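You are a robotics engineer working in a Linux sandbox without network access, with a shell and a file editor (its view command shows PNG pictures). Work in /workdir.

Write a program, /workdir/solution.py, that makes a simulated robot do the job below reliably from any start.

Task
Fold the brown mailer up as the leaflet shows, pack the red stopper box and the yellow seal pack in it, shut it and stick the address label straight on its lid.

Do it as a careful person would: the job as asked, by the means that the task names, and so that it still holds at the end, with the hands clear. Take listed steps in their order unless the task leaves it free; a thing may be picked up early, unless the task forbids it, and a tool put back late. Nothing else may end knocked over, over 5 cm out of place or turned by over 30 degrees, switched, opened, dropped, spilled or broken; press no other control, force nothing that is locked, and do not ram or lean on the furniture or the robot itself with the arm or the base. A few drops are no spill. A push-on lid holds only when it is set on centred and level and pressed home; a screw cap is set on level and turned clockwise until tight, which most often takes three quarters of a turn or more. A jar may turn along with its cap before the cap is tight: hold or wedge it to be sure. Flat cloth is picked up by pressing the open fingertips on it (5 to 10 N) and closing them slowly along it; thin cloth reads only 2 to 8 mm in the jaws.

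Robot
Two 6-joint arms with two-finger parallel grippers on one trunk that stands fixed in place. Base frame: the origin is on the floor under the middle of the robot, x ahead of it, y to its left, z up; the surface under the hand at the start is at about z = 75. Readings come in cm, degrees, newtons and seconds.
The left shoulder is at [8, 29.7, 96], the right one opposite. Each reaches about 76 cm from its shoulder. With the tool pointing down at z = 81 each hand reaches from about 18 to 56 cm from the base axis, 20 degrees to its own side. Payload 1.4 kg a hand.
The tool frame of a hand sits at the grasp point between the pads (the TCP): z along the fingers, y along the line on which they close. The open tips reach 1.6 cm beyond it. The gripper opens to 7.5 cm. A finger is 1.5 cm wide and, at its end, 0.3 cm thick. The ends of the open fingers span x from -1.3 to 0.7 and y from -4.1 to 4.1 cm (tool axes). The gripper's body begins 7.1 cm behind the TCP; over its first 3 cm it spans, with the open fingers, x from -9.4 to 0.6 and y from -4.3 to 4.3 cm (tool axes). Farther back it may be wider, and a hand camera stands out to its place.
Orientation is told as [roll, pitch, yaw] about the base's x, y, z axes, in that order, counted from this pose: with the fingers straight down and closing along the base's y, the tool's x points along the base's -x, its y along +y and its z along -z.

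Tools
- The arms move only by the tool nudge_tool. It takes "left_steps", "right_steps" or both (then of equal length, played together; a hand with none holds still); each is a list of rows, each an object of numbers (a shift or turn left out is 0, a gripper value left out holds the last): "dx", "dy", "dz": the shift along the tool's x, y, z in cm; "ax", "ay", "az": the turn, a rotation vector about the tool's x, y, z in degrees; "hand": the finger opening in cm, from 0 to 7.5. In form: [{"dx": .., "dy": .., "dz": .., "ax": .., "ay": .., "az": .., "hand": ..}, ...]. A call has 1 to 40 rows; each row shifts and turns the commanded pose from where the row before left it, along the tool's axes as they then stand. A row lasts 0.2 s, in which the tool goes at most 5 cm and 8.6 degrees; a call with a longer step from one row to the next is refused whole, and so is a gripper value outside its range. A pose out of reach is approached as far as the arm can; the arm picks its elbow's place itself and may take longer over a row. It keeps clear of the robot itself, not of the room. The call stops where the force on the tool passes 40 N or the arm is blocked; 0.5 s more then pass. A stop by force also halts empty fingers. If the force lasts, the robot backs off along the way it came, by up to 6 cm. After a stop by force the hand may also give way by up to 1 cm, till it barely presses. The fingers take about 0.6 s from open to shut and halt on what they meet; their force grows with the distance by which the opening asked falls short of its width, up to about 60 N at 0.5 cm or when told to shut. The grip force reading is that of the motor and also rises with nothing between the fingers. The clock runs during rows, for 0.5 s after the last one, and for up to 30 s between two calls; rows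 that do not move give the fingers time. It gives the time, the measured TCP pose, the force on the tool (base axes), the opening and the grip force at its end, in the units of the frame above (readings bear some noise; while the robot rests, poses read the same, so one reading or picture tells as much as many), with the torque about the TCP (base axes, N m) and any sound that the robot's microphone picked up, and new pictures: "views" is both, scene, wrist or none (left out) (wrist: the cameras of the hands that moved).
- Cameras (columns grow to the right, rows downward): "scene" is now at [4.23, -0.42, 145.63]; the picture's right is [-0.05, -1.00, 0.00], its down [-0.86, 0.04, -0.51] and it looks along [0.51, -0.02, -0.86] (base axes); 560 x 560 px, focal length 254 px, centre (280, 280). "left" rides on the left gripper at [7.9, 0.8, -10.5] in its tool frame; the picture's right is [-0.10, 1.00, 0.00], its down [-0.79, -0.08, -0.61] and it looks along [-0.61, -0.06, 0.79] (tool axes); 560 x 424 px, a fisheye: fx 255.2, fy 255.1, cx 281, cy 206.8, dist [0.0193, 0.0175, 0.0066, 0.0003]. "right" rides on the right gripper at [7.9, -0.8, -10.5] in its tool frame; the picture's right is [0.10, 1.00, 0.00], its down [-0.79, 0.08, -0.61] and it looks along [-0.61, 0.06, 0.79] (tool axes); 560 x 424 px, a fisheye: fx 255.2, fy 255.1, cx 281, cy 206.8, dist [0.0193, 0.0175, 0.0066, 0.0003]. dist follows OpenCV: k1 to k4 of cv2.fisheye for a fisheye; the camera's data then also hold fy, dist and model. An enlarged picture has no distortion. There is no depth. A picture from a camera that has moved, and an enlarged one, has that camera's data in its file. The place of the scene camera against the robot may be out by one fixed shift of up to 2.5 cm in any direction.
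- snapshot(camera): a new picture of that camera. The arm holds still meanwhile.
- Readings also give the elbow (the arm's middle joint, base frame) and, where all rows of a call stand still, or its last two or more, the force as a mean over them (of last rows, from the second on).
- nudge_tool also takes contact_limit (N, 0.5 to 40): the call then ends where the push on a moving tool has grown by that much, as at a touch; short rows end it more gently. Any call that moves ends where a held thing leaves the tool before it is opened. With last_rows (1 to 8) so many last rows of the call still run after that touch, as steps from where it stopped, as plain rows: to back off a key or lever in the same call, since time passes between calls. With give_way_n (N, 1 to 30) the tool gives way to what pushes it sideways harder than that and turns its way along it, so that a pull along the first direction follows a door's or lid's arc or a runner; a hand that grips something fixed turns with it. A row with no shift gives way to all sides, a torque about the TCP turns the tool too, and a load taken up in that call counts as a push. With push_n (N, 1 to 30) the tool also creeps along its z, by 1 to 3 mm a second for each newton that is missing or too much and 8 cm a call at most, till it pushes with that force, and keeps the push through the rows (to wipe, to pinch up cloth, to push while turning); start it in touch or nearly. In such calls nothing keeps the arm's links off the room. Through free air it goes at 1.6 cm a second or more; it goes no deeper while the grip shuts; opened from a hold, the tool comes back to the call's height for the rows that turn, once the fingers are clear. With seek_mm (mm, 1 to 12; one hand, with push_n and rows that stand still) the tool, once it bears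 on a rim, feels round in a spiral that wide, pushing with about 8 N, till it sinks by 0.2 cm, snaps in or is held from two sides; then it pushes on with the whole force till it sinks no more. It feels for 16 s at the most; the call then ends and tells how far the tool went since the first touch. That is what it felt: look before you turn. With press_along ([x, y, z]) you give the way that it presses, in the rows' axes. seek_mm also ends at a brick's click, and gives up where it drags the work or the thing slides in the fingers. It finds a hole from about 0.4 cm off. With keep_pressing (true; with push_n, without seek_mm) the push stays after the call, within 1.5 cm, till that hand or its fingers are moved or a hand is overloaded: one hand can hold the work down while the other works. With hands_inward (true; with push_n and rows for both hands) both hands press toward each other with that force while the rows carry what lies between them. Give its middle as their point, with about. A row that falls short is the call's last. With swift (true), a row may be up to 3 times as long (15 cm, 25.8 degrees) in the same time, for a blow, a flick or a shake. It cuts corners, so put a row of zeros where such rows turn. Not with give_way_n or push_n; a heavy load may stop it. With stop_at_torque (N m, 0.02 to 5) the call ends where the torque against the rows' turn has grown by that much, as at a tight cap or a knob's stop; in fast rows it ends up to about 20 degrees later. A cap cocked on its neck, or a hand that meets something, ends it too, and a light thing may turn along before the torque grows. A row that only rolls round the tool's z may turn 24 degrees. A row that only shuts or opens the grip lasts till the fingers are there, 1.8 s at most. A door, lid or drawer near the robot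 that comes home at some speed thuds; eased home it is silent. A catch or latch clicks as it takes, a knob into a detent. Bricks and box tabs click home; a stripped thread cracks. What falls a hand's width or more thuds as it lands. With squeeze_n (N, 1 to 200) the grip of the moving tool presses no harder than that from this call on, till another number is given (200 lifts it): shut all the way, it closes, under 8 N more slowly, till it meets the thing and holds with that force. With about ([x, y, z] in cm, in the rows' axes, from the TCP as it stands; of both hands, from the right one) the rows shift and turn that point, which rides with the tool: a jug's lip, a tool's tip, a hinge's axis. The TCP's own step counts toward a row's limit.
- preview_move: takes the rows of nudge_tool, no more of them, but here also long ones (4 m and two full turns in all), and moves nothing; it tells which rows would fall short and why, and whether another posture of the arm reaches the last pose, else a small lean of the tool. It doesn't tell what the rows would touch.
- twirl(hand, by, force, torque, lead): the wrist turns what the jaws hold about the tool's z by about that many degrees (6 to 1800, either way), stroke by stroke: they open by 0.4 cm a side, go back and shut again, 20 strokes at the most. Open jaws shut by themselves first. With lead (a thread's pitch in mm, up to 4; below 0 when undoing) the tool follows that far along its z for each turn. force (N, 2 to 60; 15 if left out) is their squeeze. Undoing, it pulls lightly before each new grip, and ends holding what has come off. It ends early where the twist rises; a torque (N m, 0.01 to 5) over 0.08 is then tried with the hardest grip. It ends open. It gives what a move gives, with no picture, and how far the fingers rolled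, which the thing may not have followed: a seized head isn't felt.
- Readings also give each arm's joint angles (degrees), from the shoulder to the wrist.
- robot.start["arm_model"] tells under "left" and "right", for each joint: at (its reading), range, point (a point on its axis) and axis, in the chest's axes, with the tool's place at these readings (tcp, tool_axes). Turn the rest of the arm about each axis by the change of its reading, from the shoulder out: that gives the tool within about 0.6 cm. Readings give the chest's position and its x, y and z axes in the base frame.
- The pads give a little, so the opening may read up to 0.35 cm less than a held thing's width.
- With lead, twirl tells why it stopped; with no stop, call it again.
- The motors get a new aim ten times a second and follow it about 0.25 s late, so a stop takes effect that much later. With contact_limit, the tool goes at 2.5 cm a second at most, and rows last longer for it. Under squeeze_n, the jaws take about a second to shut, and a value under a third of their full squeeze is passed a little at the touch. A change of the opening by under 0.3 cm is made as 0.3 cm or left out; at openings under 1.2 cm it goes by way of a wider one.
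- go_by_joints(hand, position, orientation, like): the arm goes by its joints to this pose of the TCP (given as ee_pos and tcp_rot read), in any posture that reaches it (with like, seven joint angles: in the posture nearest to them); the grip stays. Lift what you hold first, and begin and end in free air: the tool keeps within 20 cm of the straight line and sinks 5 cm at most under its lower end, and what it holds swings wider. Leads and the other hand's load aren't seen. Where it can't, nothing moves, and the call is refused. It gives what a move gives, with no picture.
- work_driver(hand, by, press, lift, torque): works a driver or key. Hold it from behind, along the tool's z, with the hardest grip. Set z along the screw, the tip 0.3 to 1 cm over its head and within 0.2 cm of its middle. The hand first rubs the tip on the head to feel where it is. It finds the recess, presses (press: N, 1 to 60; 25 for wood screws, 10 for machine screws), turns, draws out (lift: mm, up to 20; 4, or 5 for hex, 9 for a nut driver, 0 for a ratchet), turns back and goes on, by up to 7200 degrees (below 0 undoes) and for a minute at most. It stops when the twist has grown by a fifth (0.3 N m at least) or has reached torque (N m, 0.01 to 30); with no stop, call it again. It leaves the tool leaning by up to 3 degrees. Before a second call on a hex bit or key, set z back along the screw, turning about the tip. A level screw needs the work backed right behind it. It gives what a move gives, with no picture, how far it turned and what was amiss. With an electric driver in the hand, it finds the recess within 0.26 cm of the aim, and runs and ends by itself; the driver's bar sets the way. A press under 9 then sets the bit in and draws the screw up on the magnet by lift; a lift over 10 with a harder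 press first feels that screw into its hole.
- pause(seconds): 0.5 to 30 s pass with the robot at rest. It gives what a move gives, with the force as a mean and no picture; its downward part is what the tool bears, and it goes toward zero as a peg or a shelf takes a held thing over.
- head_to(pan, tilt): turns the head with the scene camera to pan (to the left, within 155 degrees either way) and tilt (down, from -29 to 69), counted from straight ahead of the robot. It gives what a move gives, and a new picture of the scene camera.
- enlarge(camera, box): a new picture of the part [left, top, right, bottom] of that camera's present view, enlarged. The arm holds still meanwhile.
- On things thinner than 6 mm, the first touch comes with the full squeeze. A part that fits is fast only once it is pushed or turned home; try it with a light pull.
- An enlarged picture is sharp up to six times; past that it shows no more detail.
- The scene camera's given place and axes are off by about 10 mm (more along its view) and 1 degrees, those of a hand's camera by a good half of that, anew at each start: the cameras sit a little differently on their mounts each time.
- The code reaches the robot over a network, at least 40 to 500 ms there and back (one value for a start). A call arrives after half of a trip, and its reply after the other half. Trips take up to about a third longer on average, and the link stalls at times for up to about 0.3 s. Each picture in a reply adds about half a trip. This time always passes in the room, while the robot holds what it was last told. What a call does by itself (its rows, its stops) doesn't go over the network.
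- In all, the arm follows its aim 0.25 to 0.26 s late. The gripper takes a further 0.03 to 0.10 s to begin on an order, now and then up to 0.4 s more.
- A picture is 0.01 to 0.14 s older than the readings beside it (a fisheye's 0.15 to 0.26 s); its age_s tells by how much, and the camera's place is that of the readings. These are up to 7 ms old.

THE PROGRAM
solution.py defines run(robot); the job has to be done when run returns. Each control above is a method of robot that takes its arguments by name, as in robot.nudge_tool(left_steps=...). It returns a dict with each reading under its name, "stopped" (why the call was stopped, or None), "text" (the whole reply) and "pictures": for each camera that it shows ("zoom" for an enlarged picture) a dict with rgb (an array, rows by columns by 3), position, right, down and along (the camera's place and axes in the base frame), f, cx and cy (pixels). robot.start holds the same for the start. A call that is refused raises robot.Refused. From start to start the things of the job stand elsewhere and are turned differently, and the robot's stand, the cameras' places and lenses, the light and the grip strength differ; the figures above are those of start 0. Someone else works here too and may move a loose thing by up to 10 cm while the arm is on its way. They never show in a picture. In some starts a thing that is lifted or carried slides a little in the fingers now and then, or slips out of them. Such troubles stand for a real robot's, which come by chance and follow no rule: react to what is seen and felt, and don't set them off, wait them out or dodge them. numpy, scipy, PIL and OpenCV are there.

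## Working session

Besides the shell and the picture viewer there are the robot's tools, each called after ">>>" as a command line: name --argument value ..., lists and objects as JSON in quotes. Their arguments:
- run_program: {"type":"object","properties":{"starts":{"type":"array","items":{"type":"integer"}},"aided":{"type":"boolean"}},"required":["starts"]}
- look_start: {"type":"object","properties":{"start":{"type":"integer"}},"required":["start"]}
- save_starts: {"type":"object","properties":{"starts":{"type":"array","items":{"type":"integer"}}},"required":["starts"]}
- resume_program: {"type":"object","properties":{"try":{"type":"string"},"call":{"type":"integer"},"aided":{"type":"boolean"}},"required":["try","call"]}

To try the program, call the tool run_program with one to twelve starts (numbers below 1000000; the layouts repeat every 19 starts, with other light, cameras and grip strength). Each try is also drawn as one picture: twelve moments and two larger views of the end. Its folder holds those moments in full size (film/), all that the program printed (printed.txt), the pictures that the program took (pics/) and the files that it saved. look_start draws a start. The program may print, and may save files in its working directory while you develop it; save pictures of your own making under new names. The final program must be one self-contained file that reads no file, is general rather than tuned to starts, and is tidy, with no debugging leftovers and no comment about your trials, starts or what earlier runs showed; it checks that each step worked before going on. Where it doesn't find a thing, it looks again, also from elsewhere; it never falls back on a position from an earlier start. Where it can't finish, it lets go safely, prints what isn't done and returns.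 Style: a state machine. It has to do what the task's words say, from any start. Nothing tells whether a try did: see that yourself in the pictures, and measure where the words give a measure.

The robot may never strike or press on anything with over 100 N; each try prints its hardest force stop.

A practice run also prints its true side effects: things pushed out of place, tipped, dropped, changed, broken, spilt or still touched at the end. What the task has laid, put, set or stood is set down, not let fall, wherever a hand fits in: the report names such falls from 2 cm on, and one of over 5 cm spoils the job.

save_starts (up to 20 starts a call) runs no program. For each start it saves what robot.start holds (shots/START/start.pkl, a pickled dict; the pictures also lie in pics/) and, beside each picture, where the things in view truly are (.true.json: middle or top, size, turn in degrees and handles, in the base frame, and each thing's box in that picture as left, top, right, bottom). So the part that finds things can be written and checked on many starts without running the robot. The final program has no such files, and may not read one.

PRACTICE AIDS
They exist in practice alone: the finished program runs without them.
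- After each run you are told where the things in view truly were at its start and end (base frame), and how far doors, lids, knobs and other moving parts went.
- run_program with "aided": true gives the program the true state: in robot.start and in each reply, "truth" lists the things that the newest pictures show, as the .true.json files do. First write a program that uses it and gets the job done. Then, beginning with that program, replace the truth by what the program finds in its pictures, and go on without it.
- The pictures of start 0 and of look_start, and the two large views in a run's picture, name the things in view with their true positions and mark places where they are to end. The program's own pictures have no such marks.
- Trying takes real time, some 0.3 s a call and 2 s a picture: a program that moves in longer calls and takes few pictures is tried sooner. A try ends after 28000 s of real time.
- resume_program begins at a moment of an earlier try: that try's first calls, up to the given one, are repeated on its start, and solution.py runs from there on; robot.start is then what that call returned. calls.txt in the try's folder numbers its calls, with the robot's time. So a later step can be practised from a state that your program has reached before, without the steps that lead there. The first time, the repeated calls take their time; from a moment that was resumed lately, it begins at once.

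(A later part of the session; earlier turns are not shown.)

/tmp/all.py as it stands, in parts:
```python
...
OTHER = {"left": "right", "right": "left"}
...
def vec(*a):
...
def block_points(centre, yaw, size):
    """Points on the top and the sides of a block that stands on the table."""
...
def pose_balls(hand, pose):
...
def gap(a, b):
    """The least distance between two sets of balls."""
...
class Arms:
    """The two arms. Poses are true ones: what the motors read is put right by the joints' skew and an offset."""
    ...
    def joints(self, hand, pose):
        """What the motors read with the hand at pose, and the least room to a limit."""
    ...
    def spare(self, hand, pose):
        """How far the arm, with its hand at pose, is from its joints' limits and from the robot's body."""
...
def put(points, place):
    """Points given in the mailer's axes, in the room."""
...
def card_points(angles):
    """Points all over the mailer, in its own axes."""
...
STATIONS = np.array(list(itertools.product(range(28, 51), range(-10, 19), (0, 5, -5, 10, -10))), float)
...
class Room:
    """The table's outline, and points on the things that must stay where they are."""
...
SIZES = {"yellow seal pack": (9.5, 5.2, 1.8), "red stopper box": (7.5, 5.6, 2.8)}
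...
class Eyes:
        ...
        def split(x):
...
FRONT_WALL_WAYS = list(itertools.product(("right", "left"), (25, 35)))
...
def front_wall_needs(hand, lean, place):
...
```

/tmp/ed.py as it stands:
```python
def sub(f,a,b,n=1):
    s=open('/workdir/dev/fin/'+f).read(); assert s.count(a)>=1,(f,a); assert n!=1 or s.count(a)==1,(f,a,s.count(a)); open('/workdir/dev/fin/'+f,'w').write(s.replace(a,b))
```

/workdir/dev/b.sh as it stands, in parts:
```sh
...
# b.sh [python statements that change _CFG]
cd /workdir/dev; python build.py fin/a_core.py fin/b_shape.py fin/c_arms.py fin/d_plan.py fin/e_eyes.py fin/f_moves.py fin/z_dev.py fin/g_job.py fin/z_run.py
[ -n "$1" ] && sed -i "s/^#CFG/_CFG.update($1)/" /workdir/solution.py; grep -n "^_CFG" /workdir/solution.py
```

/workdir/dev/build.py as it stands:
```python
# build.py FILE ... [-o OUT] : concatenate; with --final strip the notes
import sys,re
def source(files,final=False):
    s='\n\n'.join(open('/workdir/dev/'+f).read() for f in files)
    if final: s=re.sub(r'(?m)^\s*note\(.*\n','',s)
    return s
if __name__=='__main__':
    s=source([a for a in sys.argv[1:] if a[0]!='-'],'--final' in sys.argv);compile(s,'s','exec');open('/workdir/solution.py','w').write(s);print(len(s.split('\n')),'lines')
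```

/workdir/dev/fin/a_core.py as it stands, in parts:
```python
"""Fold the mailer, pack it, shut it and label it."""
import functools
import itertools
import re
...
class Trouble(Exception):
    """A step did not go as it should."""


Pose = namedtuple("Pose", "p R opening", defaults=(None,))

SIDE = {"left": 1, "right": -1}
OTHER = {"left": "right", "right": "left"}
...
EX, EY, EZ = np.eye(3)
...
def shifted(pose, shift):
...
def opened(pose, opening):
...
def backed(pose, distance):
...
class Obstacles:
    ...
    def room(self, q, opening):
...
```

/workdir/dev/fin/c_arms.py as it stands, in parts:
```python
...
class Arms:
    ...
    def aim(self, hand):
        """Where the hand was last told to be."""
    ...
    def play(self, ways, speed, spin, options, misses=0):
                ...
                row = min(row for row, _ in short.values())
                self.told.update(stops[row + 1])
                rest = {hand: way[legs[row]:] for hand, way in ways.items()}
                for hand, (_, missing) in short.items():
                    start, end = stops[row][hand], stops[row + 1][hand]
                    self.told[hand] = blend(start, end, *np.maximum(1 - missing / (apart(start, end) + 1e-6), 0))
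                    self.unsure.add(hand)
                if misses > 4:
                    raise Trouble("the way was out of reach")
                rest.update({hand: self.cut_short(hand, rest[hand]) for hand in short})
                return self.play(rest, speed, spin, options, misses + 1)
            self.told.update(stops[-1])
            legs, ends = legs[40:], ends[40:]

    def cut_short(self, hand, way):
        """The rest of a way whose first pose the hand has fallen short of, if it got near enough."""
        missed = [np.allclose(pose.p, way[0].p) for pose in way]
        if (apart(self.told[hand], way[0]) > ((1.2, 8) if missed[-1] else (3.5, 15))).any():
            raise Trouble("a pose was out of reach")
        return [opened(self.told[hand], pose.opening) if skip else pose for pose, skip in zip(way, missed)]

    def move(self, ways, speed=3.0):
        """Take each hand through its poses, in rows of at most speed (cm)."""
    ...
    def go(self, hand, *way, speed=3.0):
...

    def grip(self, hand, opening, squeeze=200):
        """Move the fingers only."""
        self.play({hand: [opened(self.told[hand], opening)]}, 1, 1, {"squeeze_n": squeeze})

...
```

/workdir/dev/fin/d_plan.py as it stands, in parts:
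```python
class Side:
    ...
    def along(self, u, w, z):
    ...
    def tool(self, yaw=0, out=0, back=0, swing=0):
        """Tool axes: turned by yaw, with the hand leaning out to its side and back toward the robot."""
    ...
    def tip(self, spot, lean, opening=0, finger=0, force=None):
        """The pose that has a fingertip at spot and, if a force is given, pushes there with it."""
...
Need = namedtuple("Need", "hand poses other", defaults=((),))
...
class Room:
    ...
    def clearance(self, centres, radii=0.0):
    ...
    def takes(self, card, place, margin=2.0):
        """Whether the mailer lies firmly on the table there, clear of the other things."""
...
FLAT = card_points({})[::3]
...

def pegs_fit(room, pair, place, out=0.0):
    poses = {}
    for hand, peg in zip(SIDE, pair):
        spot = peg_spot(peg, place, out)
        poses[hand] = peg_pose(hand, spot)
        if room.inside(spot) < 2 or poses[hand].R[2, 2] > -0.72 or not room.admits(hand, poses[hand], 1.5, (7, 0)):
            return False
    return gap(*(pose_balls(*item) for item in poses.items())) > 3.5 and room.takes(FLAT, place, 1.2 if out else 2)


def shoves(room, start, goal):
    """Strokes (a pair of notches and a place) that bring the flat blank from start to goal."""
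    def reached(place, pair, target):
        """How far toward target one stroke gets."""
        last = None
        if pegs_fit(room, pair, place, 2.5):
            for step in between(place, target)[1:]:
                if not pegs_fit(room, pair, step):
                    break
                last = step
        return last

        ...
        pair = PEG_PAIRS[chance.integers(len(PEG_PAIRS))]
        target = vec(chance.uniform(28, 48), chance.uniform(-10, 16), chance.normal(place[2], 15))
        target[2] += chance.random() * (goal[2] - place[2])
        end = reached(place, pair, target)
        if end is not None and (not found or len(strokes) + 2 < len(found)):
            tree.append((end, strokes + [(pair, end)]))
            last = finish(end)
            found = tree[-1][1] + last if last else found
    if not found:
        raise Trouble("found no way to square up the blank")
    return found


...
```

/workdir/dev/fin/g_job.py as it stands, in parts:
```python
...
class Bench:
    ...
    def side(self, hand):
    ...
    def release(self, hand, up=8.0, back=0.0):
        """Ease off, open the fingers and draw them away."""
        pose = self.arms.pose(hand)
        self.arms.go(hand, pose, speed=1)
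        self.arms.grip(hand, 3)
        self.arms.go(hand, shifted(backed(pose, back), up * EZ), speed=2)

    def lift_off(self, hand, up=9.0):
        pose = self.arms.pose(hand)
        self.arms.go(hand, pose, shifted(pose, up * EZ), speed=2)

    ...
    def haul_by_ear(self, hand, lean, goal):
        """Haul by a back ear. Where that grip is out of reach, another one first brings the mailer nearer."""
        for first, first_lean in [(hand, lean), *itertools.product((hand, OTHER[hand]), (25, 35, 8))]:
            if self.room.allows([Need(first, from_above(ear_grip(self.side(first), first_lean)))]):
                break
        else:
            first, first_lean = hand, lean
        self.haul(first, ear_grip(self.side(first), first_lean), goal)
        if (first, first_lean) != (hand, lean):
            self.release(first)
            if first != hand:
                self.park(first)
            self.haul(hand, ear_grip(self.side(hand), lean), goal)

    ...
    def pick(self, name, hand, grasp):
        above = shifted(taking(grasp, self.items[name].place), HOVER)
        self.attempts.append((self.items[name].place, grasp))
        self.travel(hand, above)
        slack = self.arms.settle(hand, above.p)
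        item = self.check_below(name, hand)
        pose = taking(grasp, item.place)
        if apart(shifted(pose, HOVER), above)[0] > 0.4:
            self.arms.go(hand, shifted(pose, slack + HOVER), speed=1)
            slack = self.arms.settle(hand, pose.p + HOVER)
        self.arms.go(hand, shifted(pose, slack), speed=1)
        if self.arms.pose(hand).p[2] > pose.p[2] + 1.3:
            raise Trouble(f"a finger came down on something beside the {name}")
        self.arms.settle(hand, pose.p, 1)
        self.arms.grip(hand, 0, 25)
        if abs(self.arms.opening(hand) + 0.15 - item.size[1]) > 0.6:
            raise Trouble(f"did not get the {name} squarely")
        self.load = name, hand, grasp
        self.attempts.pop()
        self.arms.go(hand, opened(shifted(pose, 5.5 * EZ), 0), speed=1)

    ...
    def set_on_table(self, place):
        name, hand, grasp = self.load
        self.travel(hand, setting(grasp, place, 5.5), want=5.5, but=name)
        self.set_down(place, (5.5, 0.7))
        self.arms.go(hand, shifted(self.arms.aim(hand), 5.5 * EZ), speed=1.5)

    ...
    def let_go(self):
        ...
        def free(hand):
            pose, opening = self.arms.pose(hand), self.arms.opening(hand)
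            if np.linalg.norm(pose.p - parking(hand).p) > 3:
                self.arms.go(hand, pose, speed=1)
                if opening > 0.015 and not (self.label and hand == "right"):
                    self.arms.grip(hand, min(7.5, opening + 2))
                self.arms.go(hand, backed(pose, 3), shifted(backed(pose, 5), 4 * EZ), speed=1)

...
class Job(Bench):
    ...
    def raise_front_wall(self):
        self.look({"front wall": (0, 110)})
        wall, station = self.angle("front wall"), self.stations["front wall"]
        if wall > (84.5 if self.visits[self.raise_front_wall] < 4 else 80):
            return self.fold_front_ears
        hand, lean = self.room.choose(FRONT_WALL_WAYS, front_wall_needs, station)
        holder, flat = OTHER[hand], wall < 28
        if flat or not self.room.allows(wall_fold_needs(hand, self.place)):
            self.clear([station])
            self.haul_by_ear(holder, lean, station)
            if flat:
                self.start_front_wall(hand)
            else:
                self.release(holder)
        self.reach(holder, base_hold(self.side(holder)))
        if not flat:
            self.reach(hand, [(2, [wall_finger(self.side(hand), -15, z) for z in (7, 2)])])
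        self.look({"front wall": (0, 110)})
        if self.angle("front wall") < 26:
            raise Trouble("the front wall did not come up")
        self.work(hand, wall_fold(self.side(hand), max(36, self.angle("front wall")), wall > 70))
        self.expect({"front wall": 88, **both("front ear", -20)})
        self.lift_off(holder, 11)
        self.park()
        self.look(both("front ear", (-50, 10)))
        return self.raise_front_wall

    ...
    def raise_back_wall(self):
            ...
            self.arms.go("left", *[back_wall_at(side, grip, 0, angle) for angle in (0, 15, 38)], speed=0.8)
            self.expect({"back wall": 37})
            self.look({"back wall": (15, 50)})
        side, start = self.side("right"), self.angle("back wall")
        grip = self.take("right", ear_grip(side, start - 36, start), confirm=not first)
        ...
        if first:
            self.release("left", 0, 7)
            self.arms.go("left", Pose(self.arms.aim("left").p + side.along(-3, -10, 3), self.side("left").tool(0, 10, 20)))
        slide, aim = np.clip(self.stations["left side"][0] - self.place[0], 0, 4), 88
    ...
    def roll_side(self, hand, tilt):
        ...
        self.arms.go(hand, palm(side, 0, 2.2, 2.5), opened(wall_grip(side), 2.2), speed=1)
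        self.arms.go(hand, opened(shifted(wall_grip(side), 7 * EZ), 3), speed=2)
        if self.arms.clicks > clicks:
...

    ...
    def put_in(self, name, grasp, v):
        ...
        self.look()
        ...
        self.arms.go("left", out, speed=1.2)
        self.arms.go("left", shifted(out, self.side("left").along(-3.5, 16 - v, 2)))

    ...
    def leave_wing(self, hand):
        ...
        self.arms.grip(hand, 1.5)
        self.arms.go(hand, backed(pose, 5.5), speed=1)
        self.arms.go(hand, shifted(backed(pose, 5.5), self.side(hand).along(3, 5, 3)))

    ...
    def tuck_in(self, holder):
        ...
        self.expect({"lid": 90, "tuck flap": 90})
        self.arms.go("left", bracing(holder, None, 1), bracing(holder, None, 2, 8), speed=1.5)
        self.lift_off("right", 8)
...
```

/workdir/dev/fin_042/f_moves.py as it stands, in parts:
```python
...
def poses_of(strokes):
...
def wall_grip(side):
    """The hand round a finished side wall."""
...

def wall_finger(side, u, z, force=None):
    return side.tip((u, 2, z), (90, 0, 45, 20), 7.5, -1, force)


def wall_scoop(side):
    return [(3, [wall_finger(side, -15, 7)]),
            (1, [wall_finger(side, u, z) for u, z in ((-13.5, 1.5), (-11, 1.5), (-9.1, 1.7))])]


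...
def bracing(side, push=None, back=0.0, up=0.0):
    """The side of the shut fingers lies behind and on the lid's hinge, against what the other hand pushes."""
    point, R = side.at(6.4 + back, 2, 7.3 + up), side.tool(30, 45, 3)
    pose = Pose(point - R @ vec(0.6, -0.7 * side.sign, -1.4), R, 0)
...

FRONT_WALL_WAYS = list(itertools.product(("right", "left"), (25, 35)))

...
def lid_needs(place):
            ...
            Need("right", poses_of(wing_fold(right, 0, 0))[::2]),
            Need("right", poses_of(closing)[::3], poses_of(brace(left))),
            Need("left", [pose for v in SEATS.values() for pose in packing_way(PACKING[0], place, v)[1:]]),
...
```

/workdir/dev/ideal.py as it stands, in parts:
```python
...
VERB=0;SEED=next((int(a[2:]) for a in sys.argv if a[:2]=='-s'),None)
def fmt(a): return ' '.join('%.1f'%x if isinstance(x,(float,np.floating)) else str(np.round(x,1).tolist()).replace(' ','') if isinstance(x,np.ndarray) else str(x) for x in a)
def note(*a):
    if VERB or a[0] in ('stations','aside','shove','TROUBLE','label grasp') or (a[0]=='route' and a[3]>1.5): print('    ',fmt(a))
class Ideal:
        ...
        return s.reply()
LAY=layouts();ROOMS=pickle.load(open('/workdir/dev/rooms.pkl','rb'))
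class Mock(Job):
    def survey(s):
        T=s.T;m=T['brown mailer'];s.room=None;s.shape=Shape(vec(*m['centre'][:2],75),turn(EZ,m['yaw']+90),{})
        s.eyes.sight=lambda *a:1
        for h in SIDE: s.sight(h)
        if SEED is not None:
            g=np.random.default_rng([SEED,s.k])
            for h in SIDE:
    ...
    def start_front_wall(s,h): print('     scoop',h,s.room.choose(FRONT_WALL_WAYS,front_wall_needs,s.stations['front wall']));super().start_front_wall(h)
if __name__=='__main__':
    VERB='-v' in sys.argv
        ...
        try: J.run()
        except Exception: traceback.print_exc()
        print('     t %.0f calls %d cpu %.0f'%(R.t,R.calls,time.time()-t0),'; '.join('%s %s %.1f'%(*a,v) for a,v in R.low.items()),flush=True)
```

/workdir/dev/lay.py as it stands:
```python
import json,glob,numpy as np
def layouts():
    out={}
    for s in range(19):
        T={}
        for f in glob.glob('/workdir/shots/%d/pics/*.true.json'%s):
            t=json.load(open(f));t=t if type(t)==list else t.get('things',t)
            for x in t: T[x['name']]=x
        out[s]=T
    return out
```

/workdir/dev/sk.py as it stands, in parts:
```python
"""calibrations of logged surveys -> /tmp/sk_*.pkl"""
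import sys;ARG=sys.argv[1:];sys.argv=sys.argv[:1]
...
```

```bash
cd /workdir/dev; python - <<'E'
import pickle,glob
C={}
for f in sorted(glob.glob('/tmp/sk_*.pkl')): C.update(pickle.load(open(f,'rb')))
pickle.dump({k:v[:2] for k,v in C.items()},open('skews.pkl','wb'))
R=pickle.load(open('rooms.pkl','rb'));R.update({k:v[2] for k,v in C.items() if v[2]});pickle.dump(R,open('rooms.pkl','wb'));print(sorted(R))
s=open('ideal.py').read()
s=s.replace("        if SEED is not None:\n","        if SEED is None and s.k in SKEWS: s.arms.skew,s.arms.offset=SKEWS[s.k]\n        if SEED is not None:\n").replace("LAY=layouts();","LAY=layouts();SKEWS=pickle.load(open('/workdir/dev/skews.pkl','rb'));")
s=s.replace("    if VERB or a[0] in","    if a[0]=='TROUBLE': print('    ',fmt(a));raise SystemExit\n    if VERB or a[0] in").replace("except Exception: traceback.print_exc()","except SystemExit: pass\n        except Exception: traceback.print_exc()")
s=s.replace("for a,v in R.low.items()),flush","for a,v in R.low.items() if not('peel' in a[1] and v>-.6) and not(a[0][0]=='J' and v>0)),flush")
s=s.replace("def fmt(a): return ' '.join(","def fmt(a): return ' '.join('%s%s'%(x[0][0],tuple(x[1])) if isinstance(x,tuple) and len(x)==2 and isinstance(x[1],Grasp) else ")
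open('ideal.py','w').write(s)
E
cat > id.sh <<'E'
#!/bin/bash
cd /workdir/dev; (python ideal.py 0 1 2 3 4 5 6 7 8 9 10 $1 > /tmp/o1 2>&1 & python ideal.py 11 12 13 14 15 16 17 18 $1 > /tmp/o2 2>&1; wait); cat /tmp/o1 /tmp/o2 | grep -v "label grasp\|Done\|preview\|^Trouble\|l(30, 0, 0, 0, 0)" | sed 's/\.0\([],]\)/\1/g' | tr -s ' ' | tr '\n' ';' | sed 's/== layout/\n/g' | cut -c1-700
E
chmod +x id.sh; ./id.sh
```

```text
[0, 1, 2, 3, 4, 5, 6, 7, 8, 9, 10, 11, 12, 13, 14, 15, 16, 17, 18]

 0; stations [35,2,0] [41,4,0] [36,0,0] [43,6,0] [39,2,0] [42,7,0]; plan 1.0s; scoop left ('left', 25); t 822 calls 244 cpu 20 bodyr shut_lid/fold_wings/lower_lid -0.5;
 1; stations [35,2,0] [43,4,0] [37,0,0] [44,6,0] [39,0,0] [44,6,0]; plan 1.3s; shove (('back', 1), ('front', -1)) [35,2,0]; scoop left ('left', 35); t 864 calls 252 cpu 18 ;
 2; stations [35,2,0] [43,2,0] [37,1,0] [44,6,0] [40,1,0] [46,8,0]; plan 1.2s; scoop right ('right', 25); aside red stopper box l(0, 0, 0, 0, 0) [23.8,29.3,-47] [29.5,26,-49.7]; t 920 calls 283 cpu 15 ;
 3; stations [35,2,0] [43,2,0] [36,1,0] [43,7,0] [39,1,0] [43,7,0]; plan 0.6s; shove (('front', 1), ('back', -1)) [35,2,0]; scoop right ('right', 25); t 882 calls 262 cpu 14 ;
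 4; stations [34,2,0] [43,3,0] [34,2,5] [44,7,0] [37,2,5] [44,7,0]; plan 1.0s; scoop left ('left', 25); t 846 calls 253 cpu 13 arms raise_front_wall 1.0; Jl shut_lid/tuck_in -6.6;
 5; stations [35,2,0] [43,2,0] [36,0,0] [43,7,0] [39,0,0] [43,7,0]; plan 0.4s; scoop right ('right', 25); t 887 calls 273 cpu 12 ;
 6; stations [31,4,-5] [40,6,0] [37,2,5] [44,5,0] [39,3,5] [43,5,-5]; plan 11.0s; aside red stopper box l(30, 0, 0, -10, 0) [20.7,21.5,-82] [28,38,60]; scoop right ('right', 25); t 865 calls 263 cpu 24 bodyl fold_back_ears/clear/put_aside -1.5;
 7; stations [35,2,0] [43,2,0] [34,-1,0] [43,7,5] [37,-1,0] [43,7,5]; plan 2.2s; scoop right ('right', 25); aside yellow seal pack l(45, 0, -22, 0, 0) [64.3,23.8,73] [64,24.5,-5.4]; t 869 calls 264 cpu 16 ;
 8; stations [35,2,0] [43,2,0] [36,0,0] [43,5,0] [39,0,0] [42,8,0]; plan 1.6s; shove (('back', 1), ('front', -1)) [35,2,0]; scoop right ('right', 25); t 897 calls 271 cpu 16 fixedr fold_back_ears/together 0.5;
 9; stations [35,2,0] [43,2,0] [37,1,0] [43,6,0] [40,1,0] [43,6,0]; plan 0.6s; scoop right ('right', 25); aside yellow seal pack l(52, 0, 0, 0, 0) [71.4,25.8,-42] [67,26,-3.8]; t 867 calls 264 cpu 15 ;
 10; stations [35,2,0] [43,2,0] [35,-1,0] [43,6,5] [38,-1,0] [43,6,5]; plan 1.9s; scoop right ('right', 25); t 896 calls 273 cpu 16 ;
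 11; stations [35,2,0] [43,4,0] [36,1,0] [43,7,0] [39,3,0] [43,9,0]; plan 0.8s; scoop right ('right', 25); aside red stopper box l(45, 0, -12, 0, 0) [69.1,27,55] [67,27.5,-2.3]; t 876 calls 264 cpu 21 Jl shut_lid/fold_wings/leave_wing -0.5;
 12; stations [35,2,0] [43,2,0] [37,0,0] [43,7,0] [40,0,0] [42,7,0]; plan 0.6s; shove (('front', -1), ('back', 1)) [36.7,-1.2,-106.5]; aside yellow seal pack l(38, 1, 0, 0, 0) [62,17.2,-81] [62.5,24.5,-5.6]; shove (('front', -1), ('back', 1)) [43,6.7,-107.4]; shove (('front', 1), ('back', -1)) [35,2,0]; scoop right ('right', 25); t 974 calls 288 cpu 21 bodyl shut_lid/fold_wings/leave_wing -0.6;
 13; stations [31,5,-10] [40,7,0] [37,3,5] [43,7,0] [38,5,5] [41,7,-5]; plan 19.3s; scoop left ('left', 25); t 887 calls 272 cpu 31 bodyl raise_front_wall/start_front_wall -1.0;
 14; stations [33,4,0] [42,2,0] [37,0,0] [43,7,5] [40,0,0] [43,7,0]; plan 4.1s; scoop right ('right', 25); t 855 calls 264 cpu 16 ;
 15; stations [34,5,0] [39,8,5] [36,3,5] [43,7,5] [37,5,5] [43,14,5]; plan 10.9s; TROUBLE found no way to square up the blank ; t 47 calls 12 cpu 42 ;
 16; stations [35,2,0] [43,2,0] [36,0,0] [43,7,0] [39,0,0] [43,8,0]; plan 0.5s; shove (('wing', 1), ('wing', -1)) [35,2,0]; scoop right ('right', 25); t 871 calls 262 cpu 15 ;
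 17; stations [35,2,0] [43,2,0] [36,0,0] [43,7,0] [39,0,0] [43,7,0]; plan 0.4s; aside yellow seal pack l(52, 3, 17, 0, 0) [75.7,12.2,-44] [65.5,27.5,17.6]; scoop right ('right', 25); t 887 calls 273 cpu 16 ;
 18; stations [35,2,0] [43,2,0] [37,0,0] [44,6,0] [40,0,0] [44,6,0]; plan 1.1s; shove (('back', 1), ('front', -1)) [35,2,0]; scoop right ('right', 25); t 893 calls 270 cpu 15 ;
```

```bash
cd /workdir/dev; cat > /tmp/pl.py <<'E'
import sys;ARG=sys.argv[1:];sys.argv=sys.argv[:1]
exec(open('/workdir/dev/ideal.py').read().split("if __name__")[0])
ims=[]
for k in map(int,ARG):
    o,f=ROOMS[k];im=np.full((480,600,3),255,np.uint8);px=lambda p:(int(300-p[1]*5),int(470-p[0]*5))
    cv2.polylines(im,[np.array([px(p) for p in o])],True,(0,0,0))
    for p in f: cv2.circle(im,px(p),1,(0,0,255) if p[2]>84 else (200,120,0),-1)
    m=LAY[k]['brown mailer']
    for p in put(card_points({}),vec(*m['centre'][:2],m['yaw']+90)): cv2.circle(im,px(p),1,(40,110,170),-1)
    for n in SIZES:
        for p in block_points(LAY[k][n]['centre'],LAY[k][n]['yaw'],SIZES[n]): cv2.circle(im,px(p),1,(0,160,0),-1)
    for x in range(20,90,10): cv2.putText(im,str(x),(2,px((x,0))[1]),0,.4,(0,0,0))
    for y in range(-50,60,10): cv2.putText(im,str(y),(px((0,y))[0]-8,475),0,.4,(0,0,0))
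    ims.append(im)
cv2.imwrite('/tmp/v.png',np.hstack(ims))
E
python /tmp/pl.py 15 13 6
```

```text
(no output)
```

View /tmp/v.png

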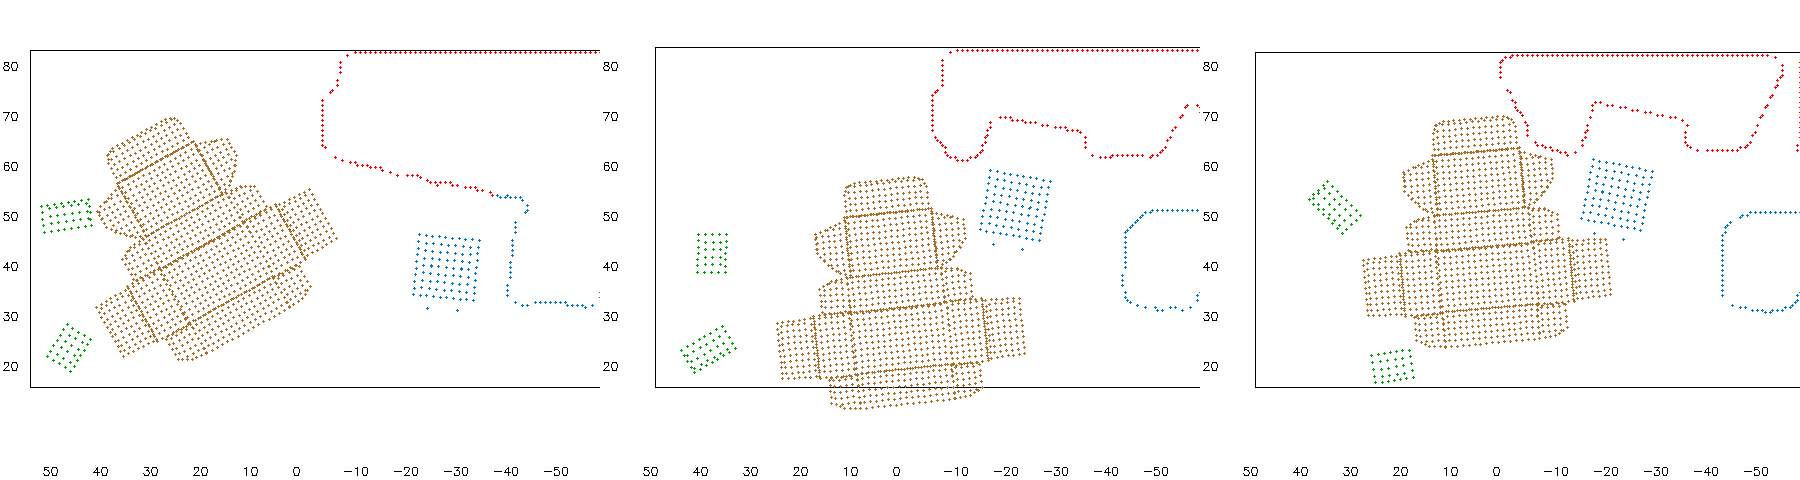

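```bash
cd /workdir/dev; python - <<'E'
exec(open('/tmp/ed.py').read())
sub('a_core.py','''    """A step did not go as it should."""
''','''    """A step did not go as it should."""


class OutOfReach(Trouble):
    """The robot would not take a hand as far as it was asked to."""
''')
sub('a_core.py','import functools\n','import contextlib\nimport functools\n')
sub('c_arms.py','raise Trouble("the way was out of reach")','raise OutOfReach("the way was out of reach")')
sub('c_arms.py','raise Trouble("a pose was out of reach")','raise OutOfReach("a pose was out of reach")')
sub('c_arms.py','''    def grip(self, hand''','''    def withdraw(self, hand, *way, speed=3.0):
        """Take a hand away from its work, as far along the way as it can go."""
        with contextlib.suppress(OutOfReach):
            self.move({hand: way}, speed)

    def grip(self, hand''')
sub('g_job.py','self.arms.go(hand, shifted(backed(pose, back), up * EZ), speed=2)','self.arms.withdraw(hand, shifted(backed(pose, back), up * EZ), speed=2)')
sub('g_job.py','self.arms.go(hand, pose, shifted(pose, up * EZ), speed=2)','self.arms.withdraw(hand, pose, shifted(pose, up * EZ), speed=2)')
sub('g_job.py','''        self.arms.go(hand, backed(pose, 5.5), speed=1)
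        self.arms.go(hand, shifted(backed(pose, 5.5), self.side(hand).along(3, 5, 3)))''','''        self.arms.withdraw(hand, backed(pose, 5.5), speed=1)
        self.arms.withdraw(hand, shifted(self.arms.aim(hand), self.side(hand).along(3, 5, 3)))''')
sub('g_job.py','self.arms.go("left", bracing(holder, None, 1)','self.arms.withdraw("left", bracing(holder, None, 1)')
sub('g_job.py','self.arms.go("left", shifted(out, self.side','self.arms.withdraw("left", shifted(out, self.side')
sub('g_job.py','self.arms.go(hand, opened(shifted(wall_grip(side), 7 * EZ), 3), speed=2)','self.arms.withdraw(hand, opened(shifted(wall_grip(side), 7 * EZ), 3), speed=2)')
sub('g_job.py','self.arms.go(hand, shifted(self.arms.aim(hand), 5.5 * EZ), speed=1.5)','self.arms.withdraw(hand, shifted(self.arms.aim(hand), 5.5 * EZ), speed=1.5)')
sub('g_job.py','self.arms.go(hand, opened(shifted(pose, 5.5 * EZ), 0), speed=1)','self.arms.withdraw(hand, opened(shifted(pose, 5.5 * EZ), 0), speed=1)')
sub('g_job.py','''            self.arms.go("left", Pose(self.arms.aim("left").p + side.along(-3, -10, 3), self.side("left").tool(0, 10, 20)))''','''            aside = self.arms.aim("left").p + side.along(-3, -10, 3)
            self.arms.withdraw("left", Pose(aside, self.side("left").tool(0, 10, 20)))''')
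sub('g_job.py','self.arms.go(hand, backed(pose, 3), shifted(backed(pose, 5), 4 * EZ), speed=1)','self.arms.withdraw(hand, backed(pose, 3), shifted(backed(pose, 5), 4 * EZ), speed=1)')
sub('g_job.py','(25, 35, 8))','(25, 35, 8, 42))')
sub('f_moves.py','side.tool(30, 45, 3)','side.tool(30, 45, 3 + up)')
sub('f_moves.py','("right", "left"), (25, 35))','("right", "left"), (25, 35, 42))')
sub('f_moves.py','''def wall_finger(side, u, z, force=None):
    return side.tip((u, 2, z), (90, 0, 45, 20), 7.5, -1, force)


def wall_scoop(side):
    return [(3, [wall_finger(side, -15, 7)]),
            (1, [wall_finger(side, u, z) for u, z in ((-13.5, 1.5), (-11, 1.5), (-9.1, 1.7))])]
''','''def wall_finger(side, u, z, force=None, back=45):
    return side.tip((u, 2, z), (90, 0, back, 20), 7.5, -1, force)


def wall_scoop(side):
    under = [wall_finger(side, u, z, back=back) for u, z, back in ((-13.5, 1.5, 38), (-11, 1.5, 45), (-9.1, 1.7, 45))]
    return [(3, [wall_finger(side, -14.7, 7, back=38)]), (1, under)]
''')
sub('g_job.py','[wall_finger(self.side(hand), -15, z) for z in (7, 2)]','[wall_finger(self.side(hand), u, z) for u, z in ((-14.7, 7), (-13.5, 2))]')
sub('f_moves.py','Need("right", poses_of(closing)[::3],','Need("right", poses_of(closing)[::2],')
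sub('d_plan.py','def pegs_fit(room, pair, place, out=0.0):','def pegs_fit(room, pair, place, margin, out=0.0):')
sub('d_plan.py','room.takes(FLAT, place, 1.2 if out else 2)','room.takes(FLAT, place, margin)')
sub('d_plan.py','pegs_fit(room, pair, place, 2.5)','pegs_fit(room, pair, place, 0, 2.5)')
sub('d_plan.py','pegs_fit(room, pair, step)','pegs_fit(room, pair, step, margin)')
sub('d_plan.py','''that bring the flat blank from start to goal."""
''','''that bring the flat blank from start to goal, or nearer to it."""
    margin = min(2, *(room.clearance(put(FLAT, place)) - 0.1 for place in (start, goal)))

''')
sub('d_plan.py','''    if not found:
        raise Trouble("found no way to square''','''    found = found or min(tree, key=lambda node: np.linalg.norm((node[0] - goal) * (1, 1, 0.3)))[1]
    if not found:
        raise Trouble("found no way to square''')
E
./id.sh
```

```text
 0; stations [35,2,0] [41,4,0] [36,0,0] [43,6,0] [39,2,0] [42,7,0]; plan 1.1s; scoop right ('right', 25); t 820 calls 244 cpu 15 bodyr shut_lid/fold_wings/lower_lid -0.5;
 1; stations [35,2,0] [43,4,0] [37,0,0] [44,6,0] [39,0,0] [44,6,0]; plan 1.2s; shove (('back', 1), ('front', -1)) [35,2,0]; scoop right ('right', 25); t 863 calls 252 cpu 15 ;
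 2; stations [35,2,0] [43,2,0] [37,1,0] [44,6,0] [40,1,0] [46,8,0]; plan 1.2s; scoop right ('right', 25); aside red stopper box l(0, 0, 0, 0, 0) [23.8,29.3,-47] [29.5,26,-49.7]; t 920 calls 283 cpu 14 ;
 3; stations [35,2,0] [43,2,0] [36,1,0] [43,7,0] [39,1,0] [43,7,0]; plan 0.5s; shove (('front', 1), ('back', -1)) [35,2,0]; scoop right ('right', 25); t 882 calls 262 cpu 13 ;
 4; stations [34,2,0] [43,3,0] [34,2,5] [44,6,0] [37,2,5] [44,6,0]; plan 1.2s; scoop right ('right', 35); t 843 calls 253 cpu 14 ;
 5; stations [35,2,0] [43,2,0] [36,0,0] [43,7,0] [39,0,0] [43,7,0]; plan 0.4s; scoop right ('right', 25); t 887 calls 273 cpu 13 ;
 6; stations [31,4,-5] [39,3,5] [37,2,5] [44,5,0] [39,3,5] [43,5,-5]; plan 11.4s; aside red stopper box l(30, 0, 0, -10, 0) [20.7,21.5,-82] [28,38,60]; scoop right ('right', 25); t 864 calls 263 cpu 26 bodyl fold_back_ears/clear/put_aside -1.5; card raise_front_wall/start_front_wall 1.0; card raise_front_wall 1.0; card fold_front_ears 1.0; card fold_front_ears/haul_by_ear/haul 1.0;
 7; stations [35,2,0] [43,2,0] [34,-1,0] [43,7,5] [37,-1,0] [43,7,5]; plan 2.2s; scoop right ('right', 25); aside yellow seal pack l(45, 0, -22, 0, 0) [64.3,23.8,73] [64,24.5,-5.4]; t 869 calls 264 cpu 16 ;
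 8; stations [35,2,0] [43,2,0] [36,0,0] [43,5,0] [39,0,0] [42,8,0]; plan 1.9s; shove (('back', 1), ('front', -1)) [35,2,0]; scoop right ('right', 25); t 897 calls 271 cpu 16 fixedr fold_back_ears/together 0.5;
 9; stations [35,2,0] [43,2,0] [37,1,0] [43,6,0] [40,1,0] [43,6,0]; plan 0.6s; scoop right ('right', 25); aside yellow seal pack l(52, 0, 0, 0, 0) [71.4,25.8,-42] [67,26,-3.8]; t 867 calls 264 cpu 13 ;
 10; stations [35,2,0] [43,2,0] [35,-1,0] [43,6,5] [38,-1,0] [43,6,5]; plan 2.1s; scoop right ('right', 25); t 896 calls 273 cpu 15 ;
 11; stations [35,2,0] [43,4,0] [36,1,0] [43,7,0] [39,3,0] [43,9,0]; plan 0.8s; scoop right ('right', 25); aside red stopper box l(45, 0, -12, 0, 0) [69.1,27,55] [67,27.5,-2.3]; t 876 calls 264 cpu 17 Jl shut_lid/fold_wings/leave_wing -0.5;
 12; stations [35,2,0] [43,2,0] [37,0,0] [43,7,0] [40,0,0] [42,7,0]; plan 0.7s; shove (('front', -1), ('back', 1)) [36.7,-1.2,-106.5]; aside yellow seal pack l(38, 1, 0, 0, 0) [62,17.2,-81] [62.5,24.5,-5.6]; shove (('front', -1), ('back', 1)) [43,6.7,-107.4]; shove (('front', 1), ('back', -1)) [35,2,0]; scoop right ('right', 25); t 974 calls 288 cpu 19 bodyl shut_lid/fold_wings/leave_wing -0.6;
 13; stations [31,5,-10] [39,6,0] [37,3,5] [44,7,0] [38,5,5] [41,7,-5]; plan 24.8s; scoop left ('left', 25); t 884 calls 272 cpu 38 bodyl raise_front_wall/start_front_wall -0.8;
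 14; stations [33,4,0] [42,2,0] [37,0,0] [43,7,5] [40,0,0] [43,7,0]; plan 4.4s; scoop right ('right', 25); t 854 calls 264 cpu 17 ;
 15; stations [34,5,0] [39,8,5] [36,3,5] [43,7,5] [37,5,5] [43,14,5]; plan 10.2s; shove (('back', 1), ('front', -1)) [34,5,0]; scoop left ('left', 25); t 905 calls 271 cpu 23 ;
 16; stations [35,2,0] [43,2,0] [36,0,0] [43,7,0] [39,0,0] [43,8,0]; plan 0.6s; shove (('wing', 1), ('wing', -1)) [35,2,0]; scoop right ('right', 25); t 871 calls 262 cpu 14 ;
 17; stations [35,2,0] [43,2,0] [36,0,0] [43,7,0] [39,0,0] [43,7,0]; plan 0.6s; aside yellow seal pack l(52, 3, 17, 0, 0) [75.7,12.2,-44] [65.5,27.5,17.6]; scoop right ('right', 25); t 887 calls 273 cpu 14 ;
 18; stations [35,2,0] [43,2,0] [37,0,0] [44,6,0] [40,0,0] [44,6,0]; plan 0.8s; shove (('back', 1), ('front', -1)) [35,2,0]; scoop right ('right', 25); t 893 calls 270 cpu 14 ;
```

```bash
cd /workdir/dev; cat > /tmp/s13.py <<'E'
import sys;ARG=sys.argv[1:];sys.argv=sys.argv[:1]
exec(open('/workdir/dev/ideal.py').read().split("if __name__")[0])
k=int(ARG[0]);R=Ideal(pickle.load(open('/workdir/shots/%d/start.pkl'%k,'rb')));A=Arms(R);A.skew,A.offset=SKEWS[k];room=Room(A,*ROOMS[k])
res=[]
for place in STATIONS:
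    if not(38<=place[0]<=44 and 2<place[1]<13 and room.takes(FLAT,place,1.5)): continue
    for way in FRONT_WALL_WAYS:
        N=front_wall_needs(*way,place);ch=[(h,p,i) for i,(h,ps,o) in enumerate(N) for p in ps]+[(OTHER[h],p,i+10) for i,(h,ps,o) in enumerate(N) for p in o]
        J=[A.joints(h,p)[1] for h,p,i in ch]
        if min(J)<0: continue
        B=[A.spare(h,p)[1] for h,p,i in ch];C=[room.clearance(*pose_balls(h,p)) for h,p,i in ch]
        G=min(gap(pose_balls(h,p),pose_balls(OTHER[h],o[-1])) for h,ps,o in N for p in ps)
        res.append((min(min(J)/4-.8,min(B),min(C)-1,G-.5),place,way,'J %.1f(%d) B %.1f(%d) C %.1f G %.1f'%(min(J),ch[np.argmin(J)][2],min(B),np.argmin(B),min(C),G)))
for r in sorted(res,key=lambda r:-r[0])[:10]: print('%.1f'%r[0],*r[1:])
E
python /tmp/s13.py 13
```

```text
2.6 [42.  9.  5.] ('left', 42) J 16.4(2) B 3.3(14) C 7.9 G 3.1
2.6 [42. 10.  5.] ('left', 42) J 13.4(12) B 3.3(14) C inf G 3.1
2.4 [41.  9. 10.] ('left', 42) J 14.9(0) B 2.5(1) C inf G 2.9
2.3 [41. 10. 10.] ('left', 42) J 12.6(12) B 2.5(1) C inf G 2.9
2.3 [41. 10.  5.] ('left', 42) J 13.2(2) B 2.3(14) C inf G 3.2
2.3 [41.  9.  5.] ('left', 35) J 15.3(2) B 2.3(14) C 7.7 G 3.1
2.3 [41.  9.  5.] ('left', 42) J 15.3(2) B 2.3(14) C inf G 3.1
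2.2 [43. 10.  0.] ('left', 42) J 12.1(2) B 4.0(14) C 7.8 G 3.3
2.2 [44.  9. 10.] ('right', 25) J 11.8(0) B 4.8(14) C 7.1 G 2.8
2.2 [44.  9. 10.] ('right', 35) J 11.8(0) B 4.8(14) C 7.1 G 2.8
```

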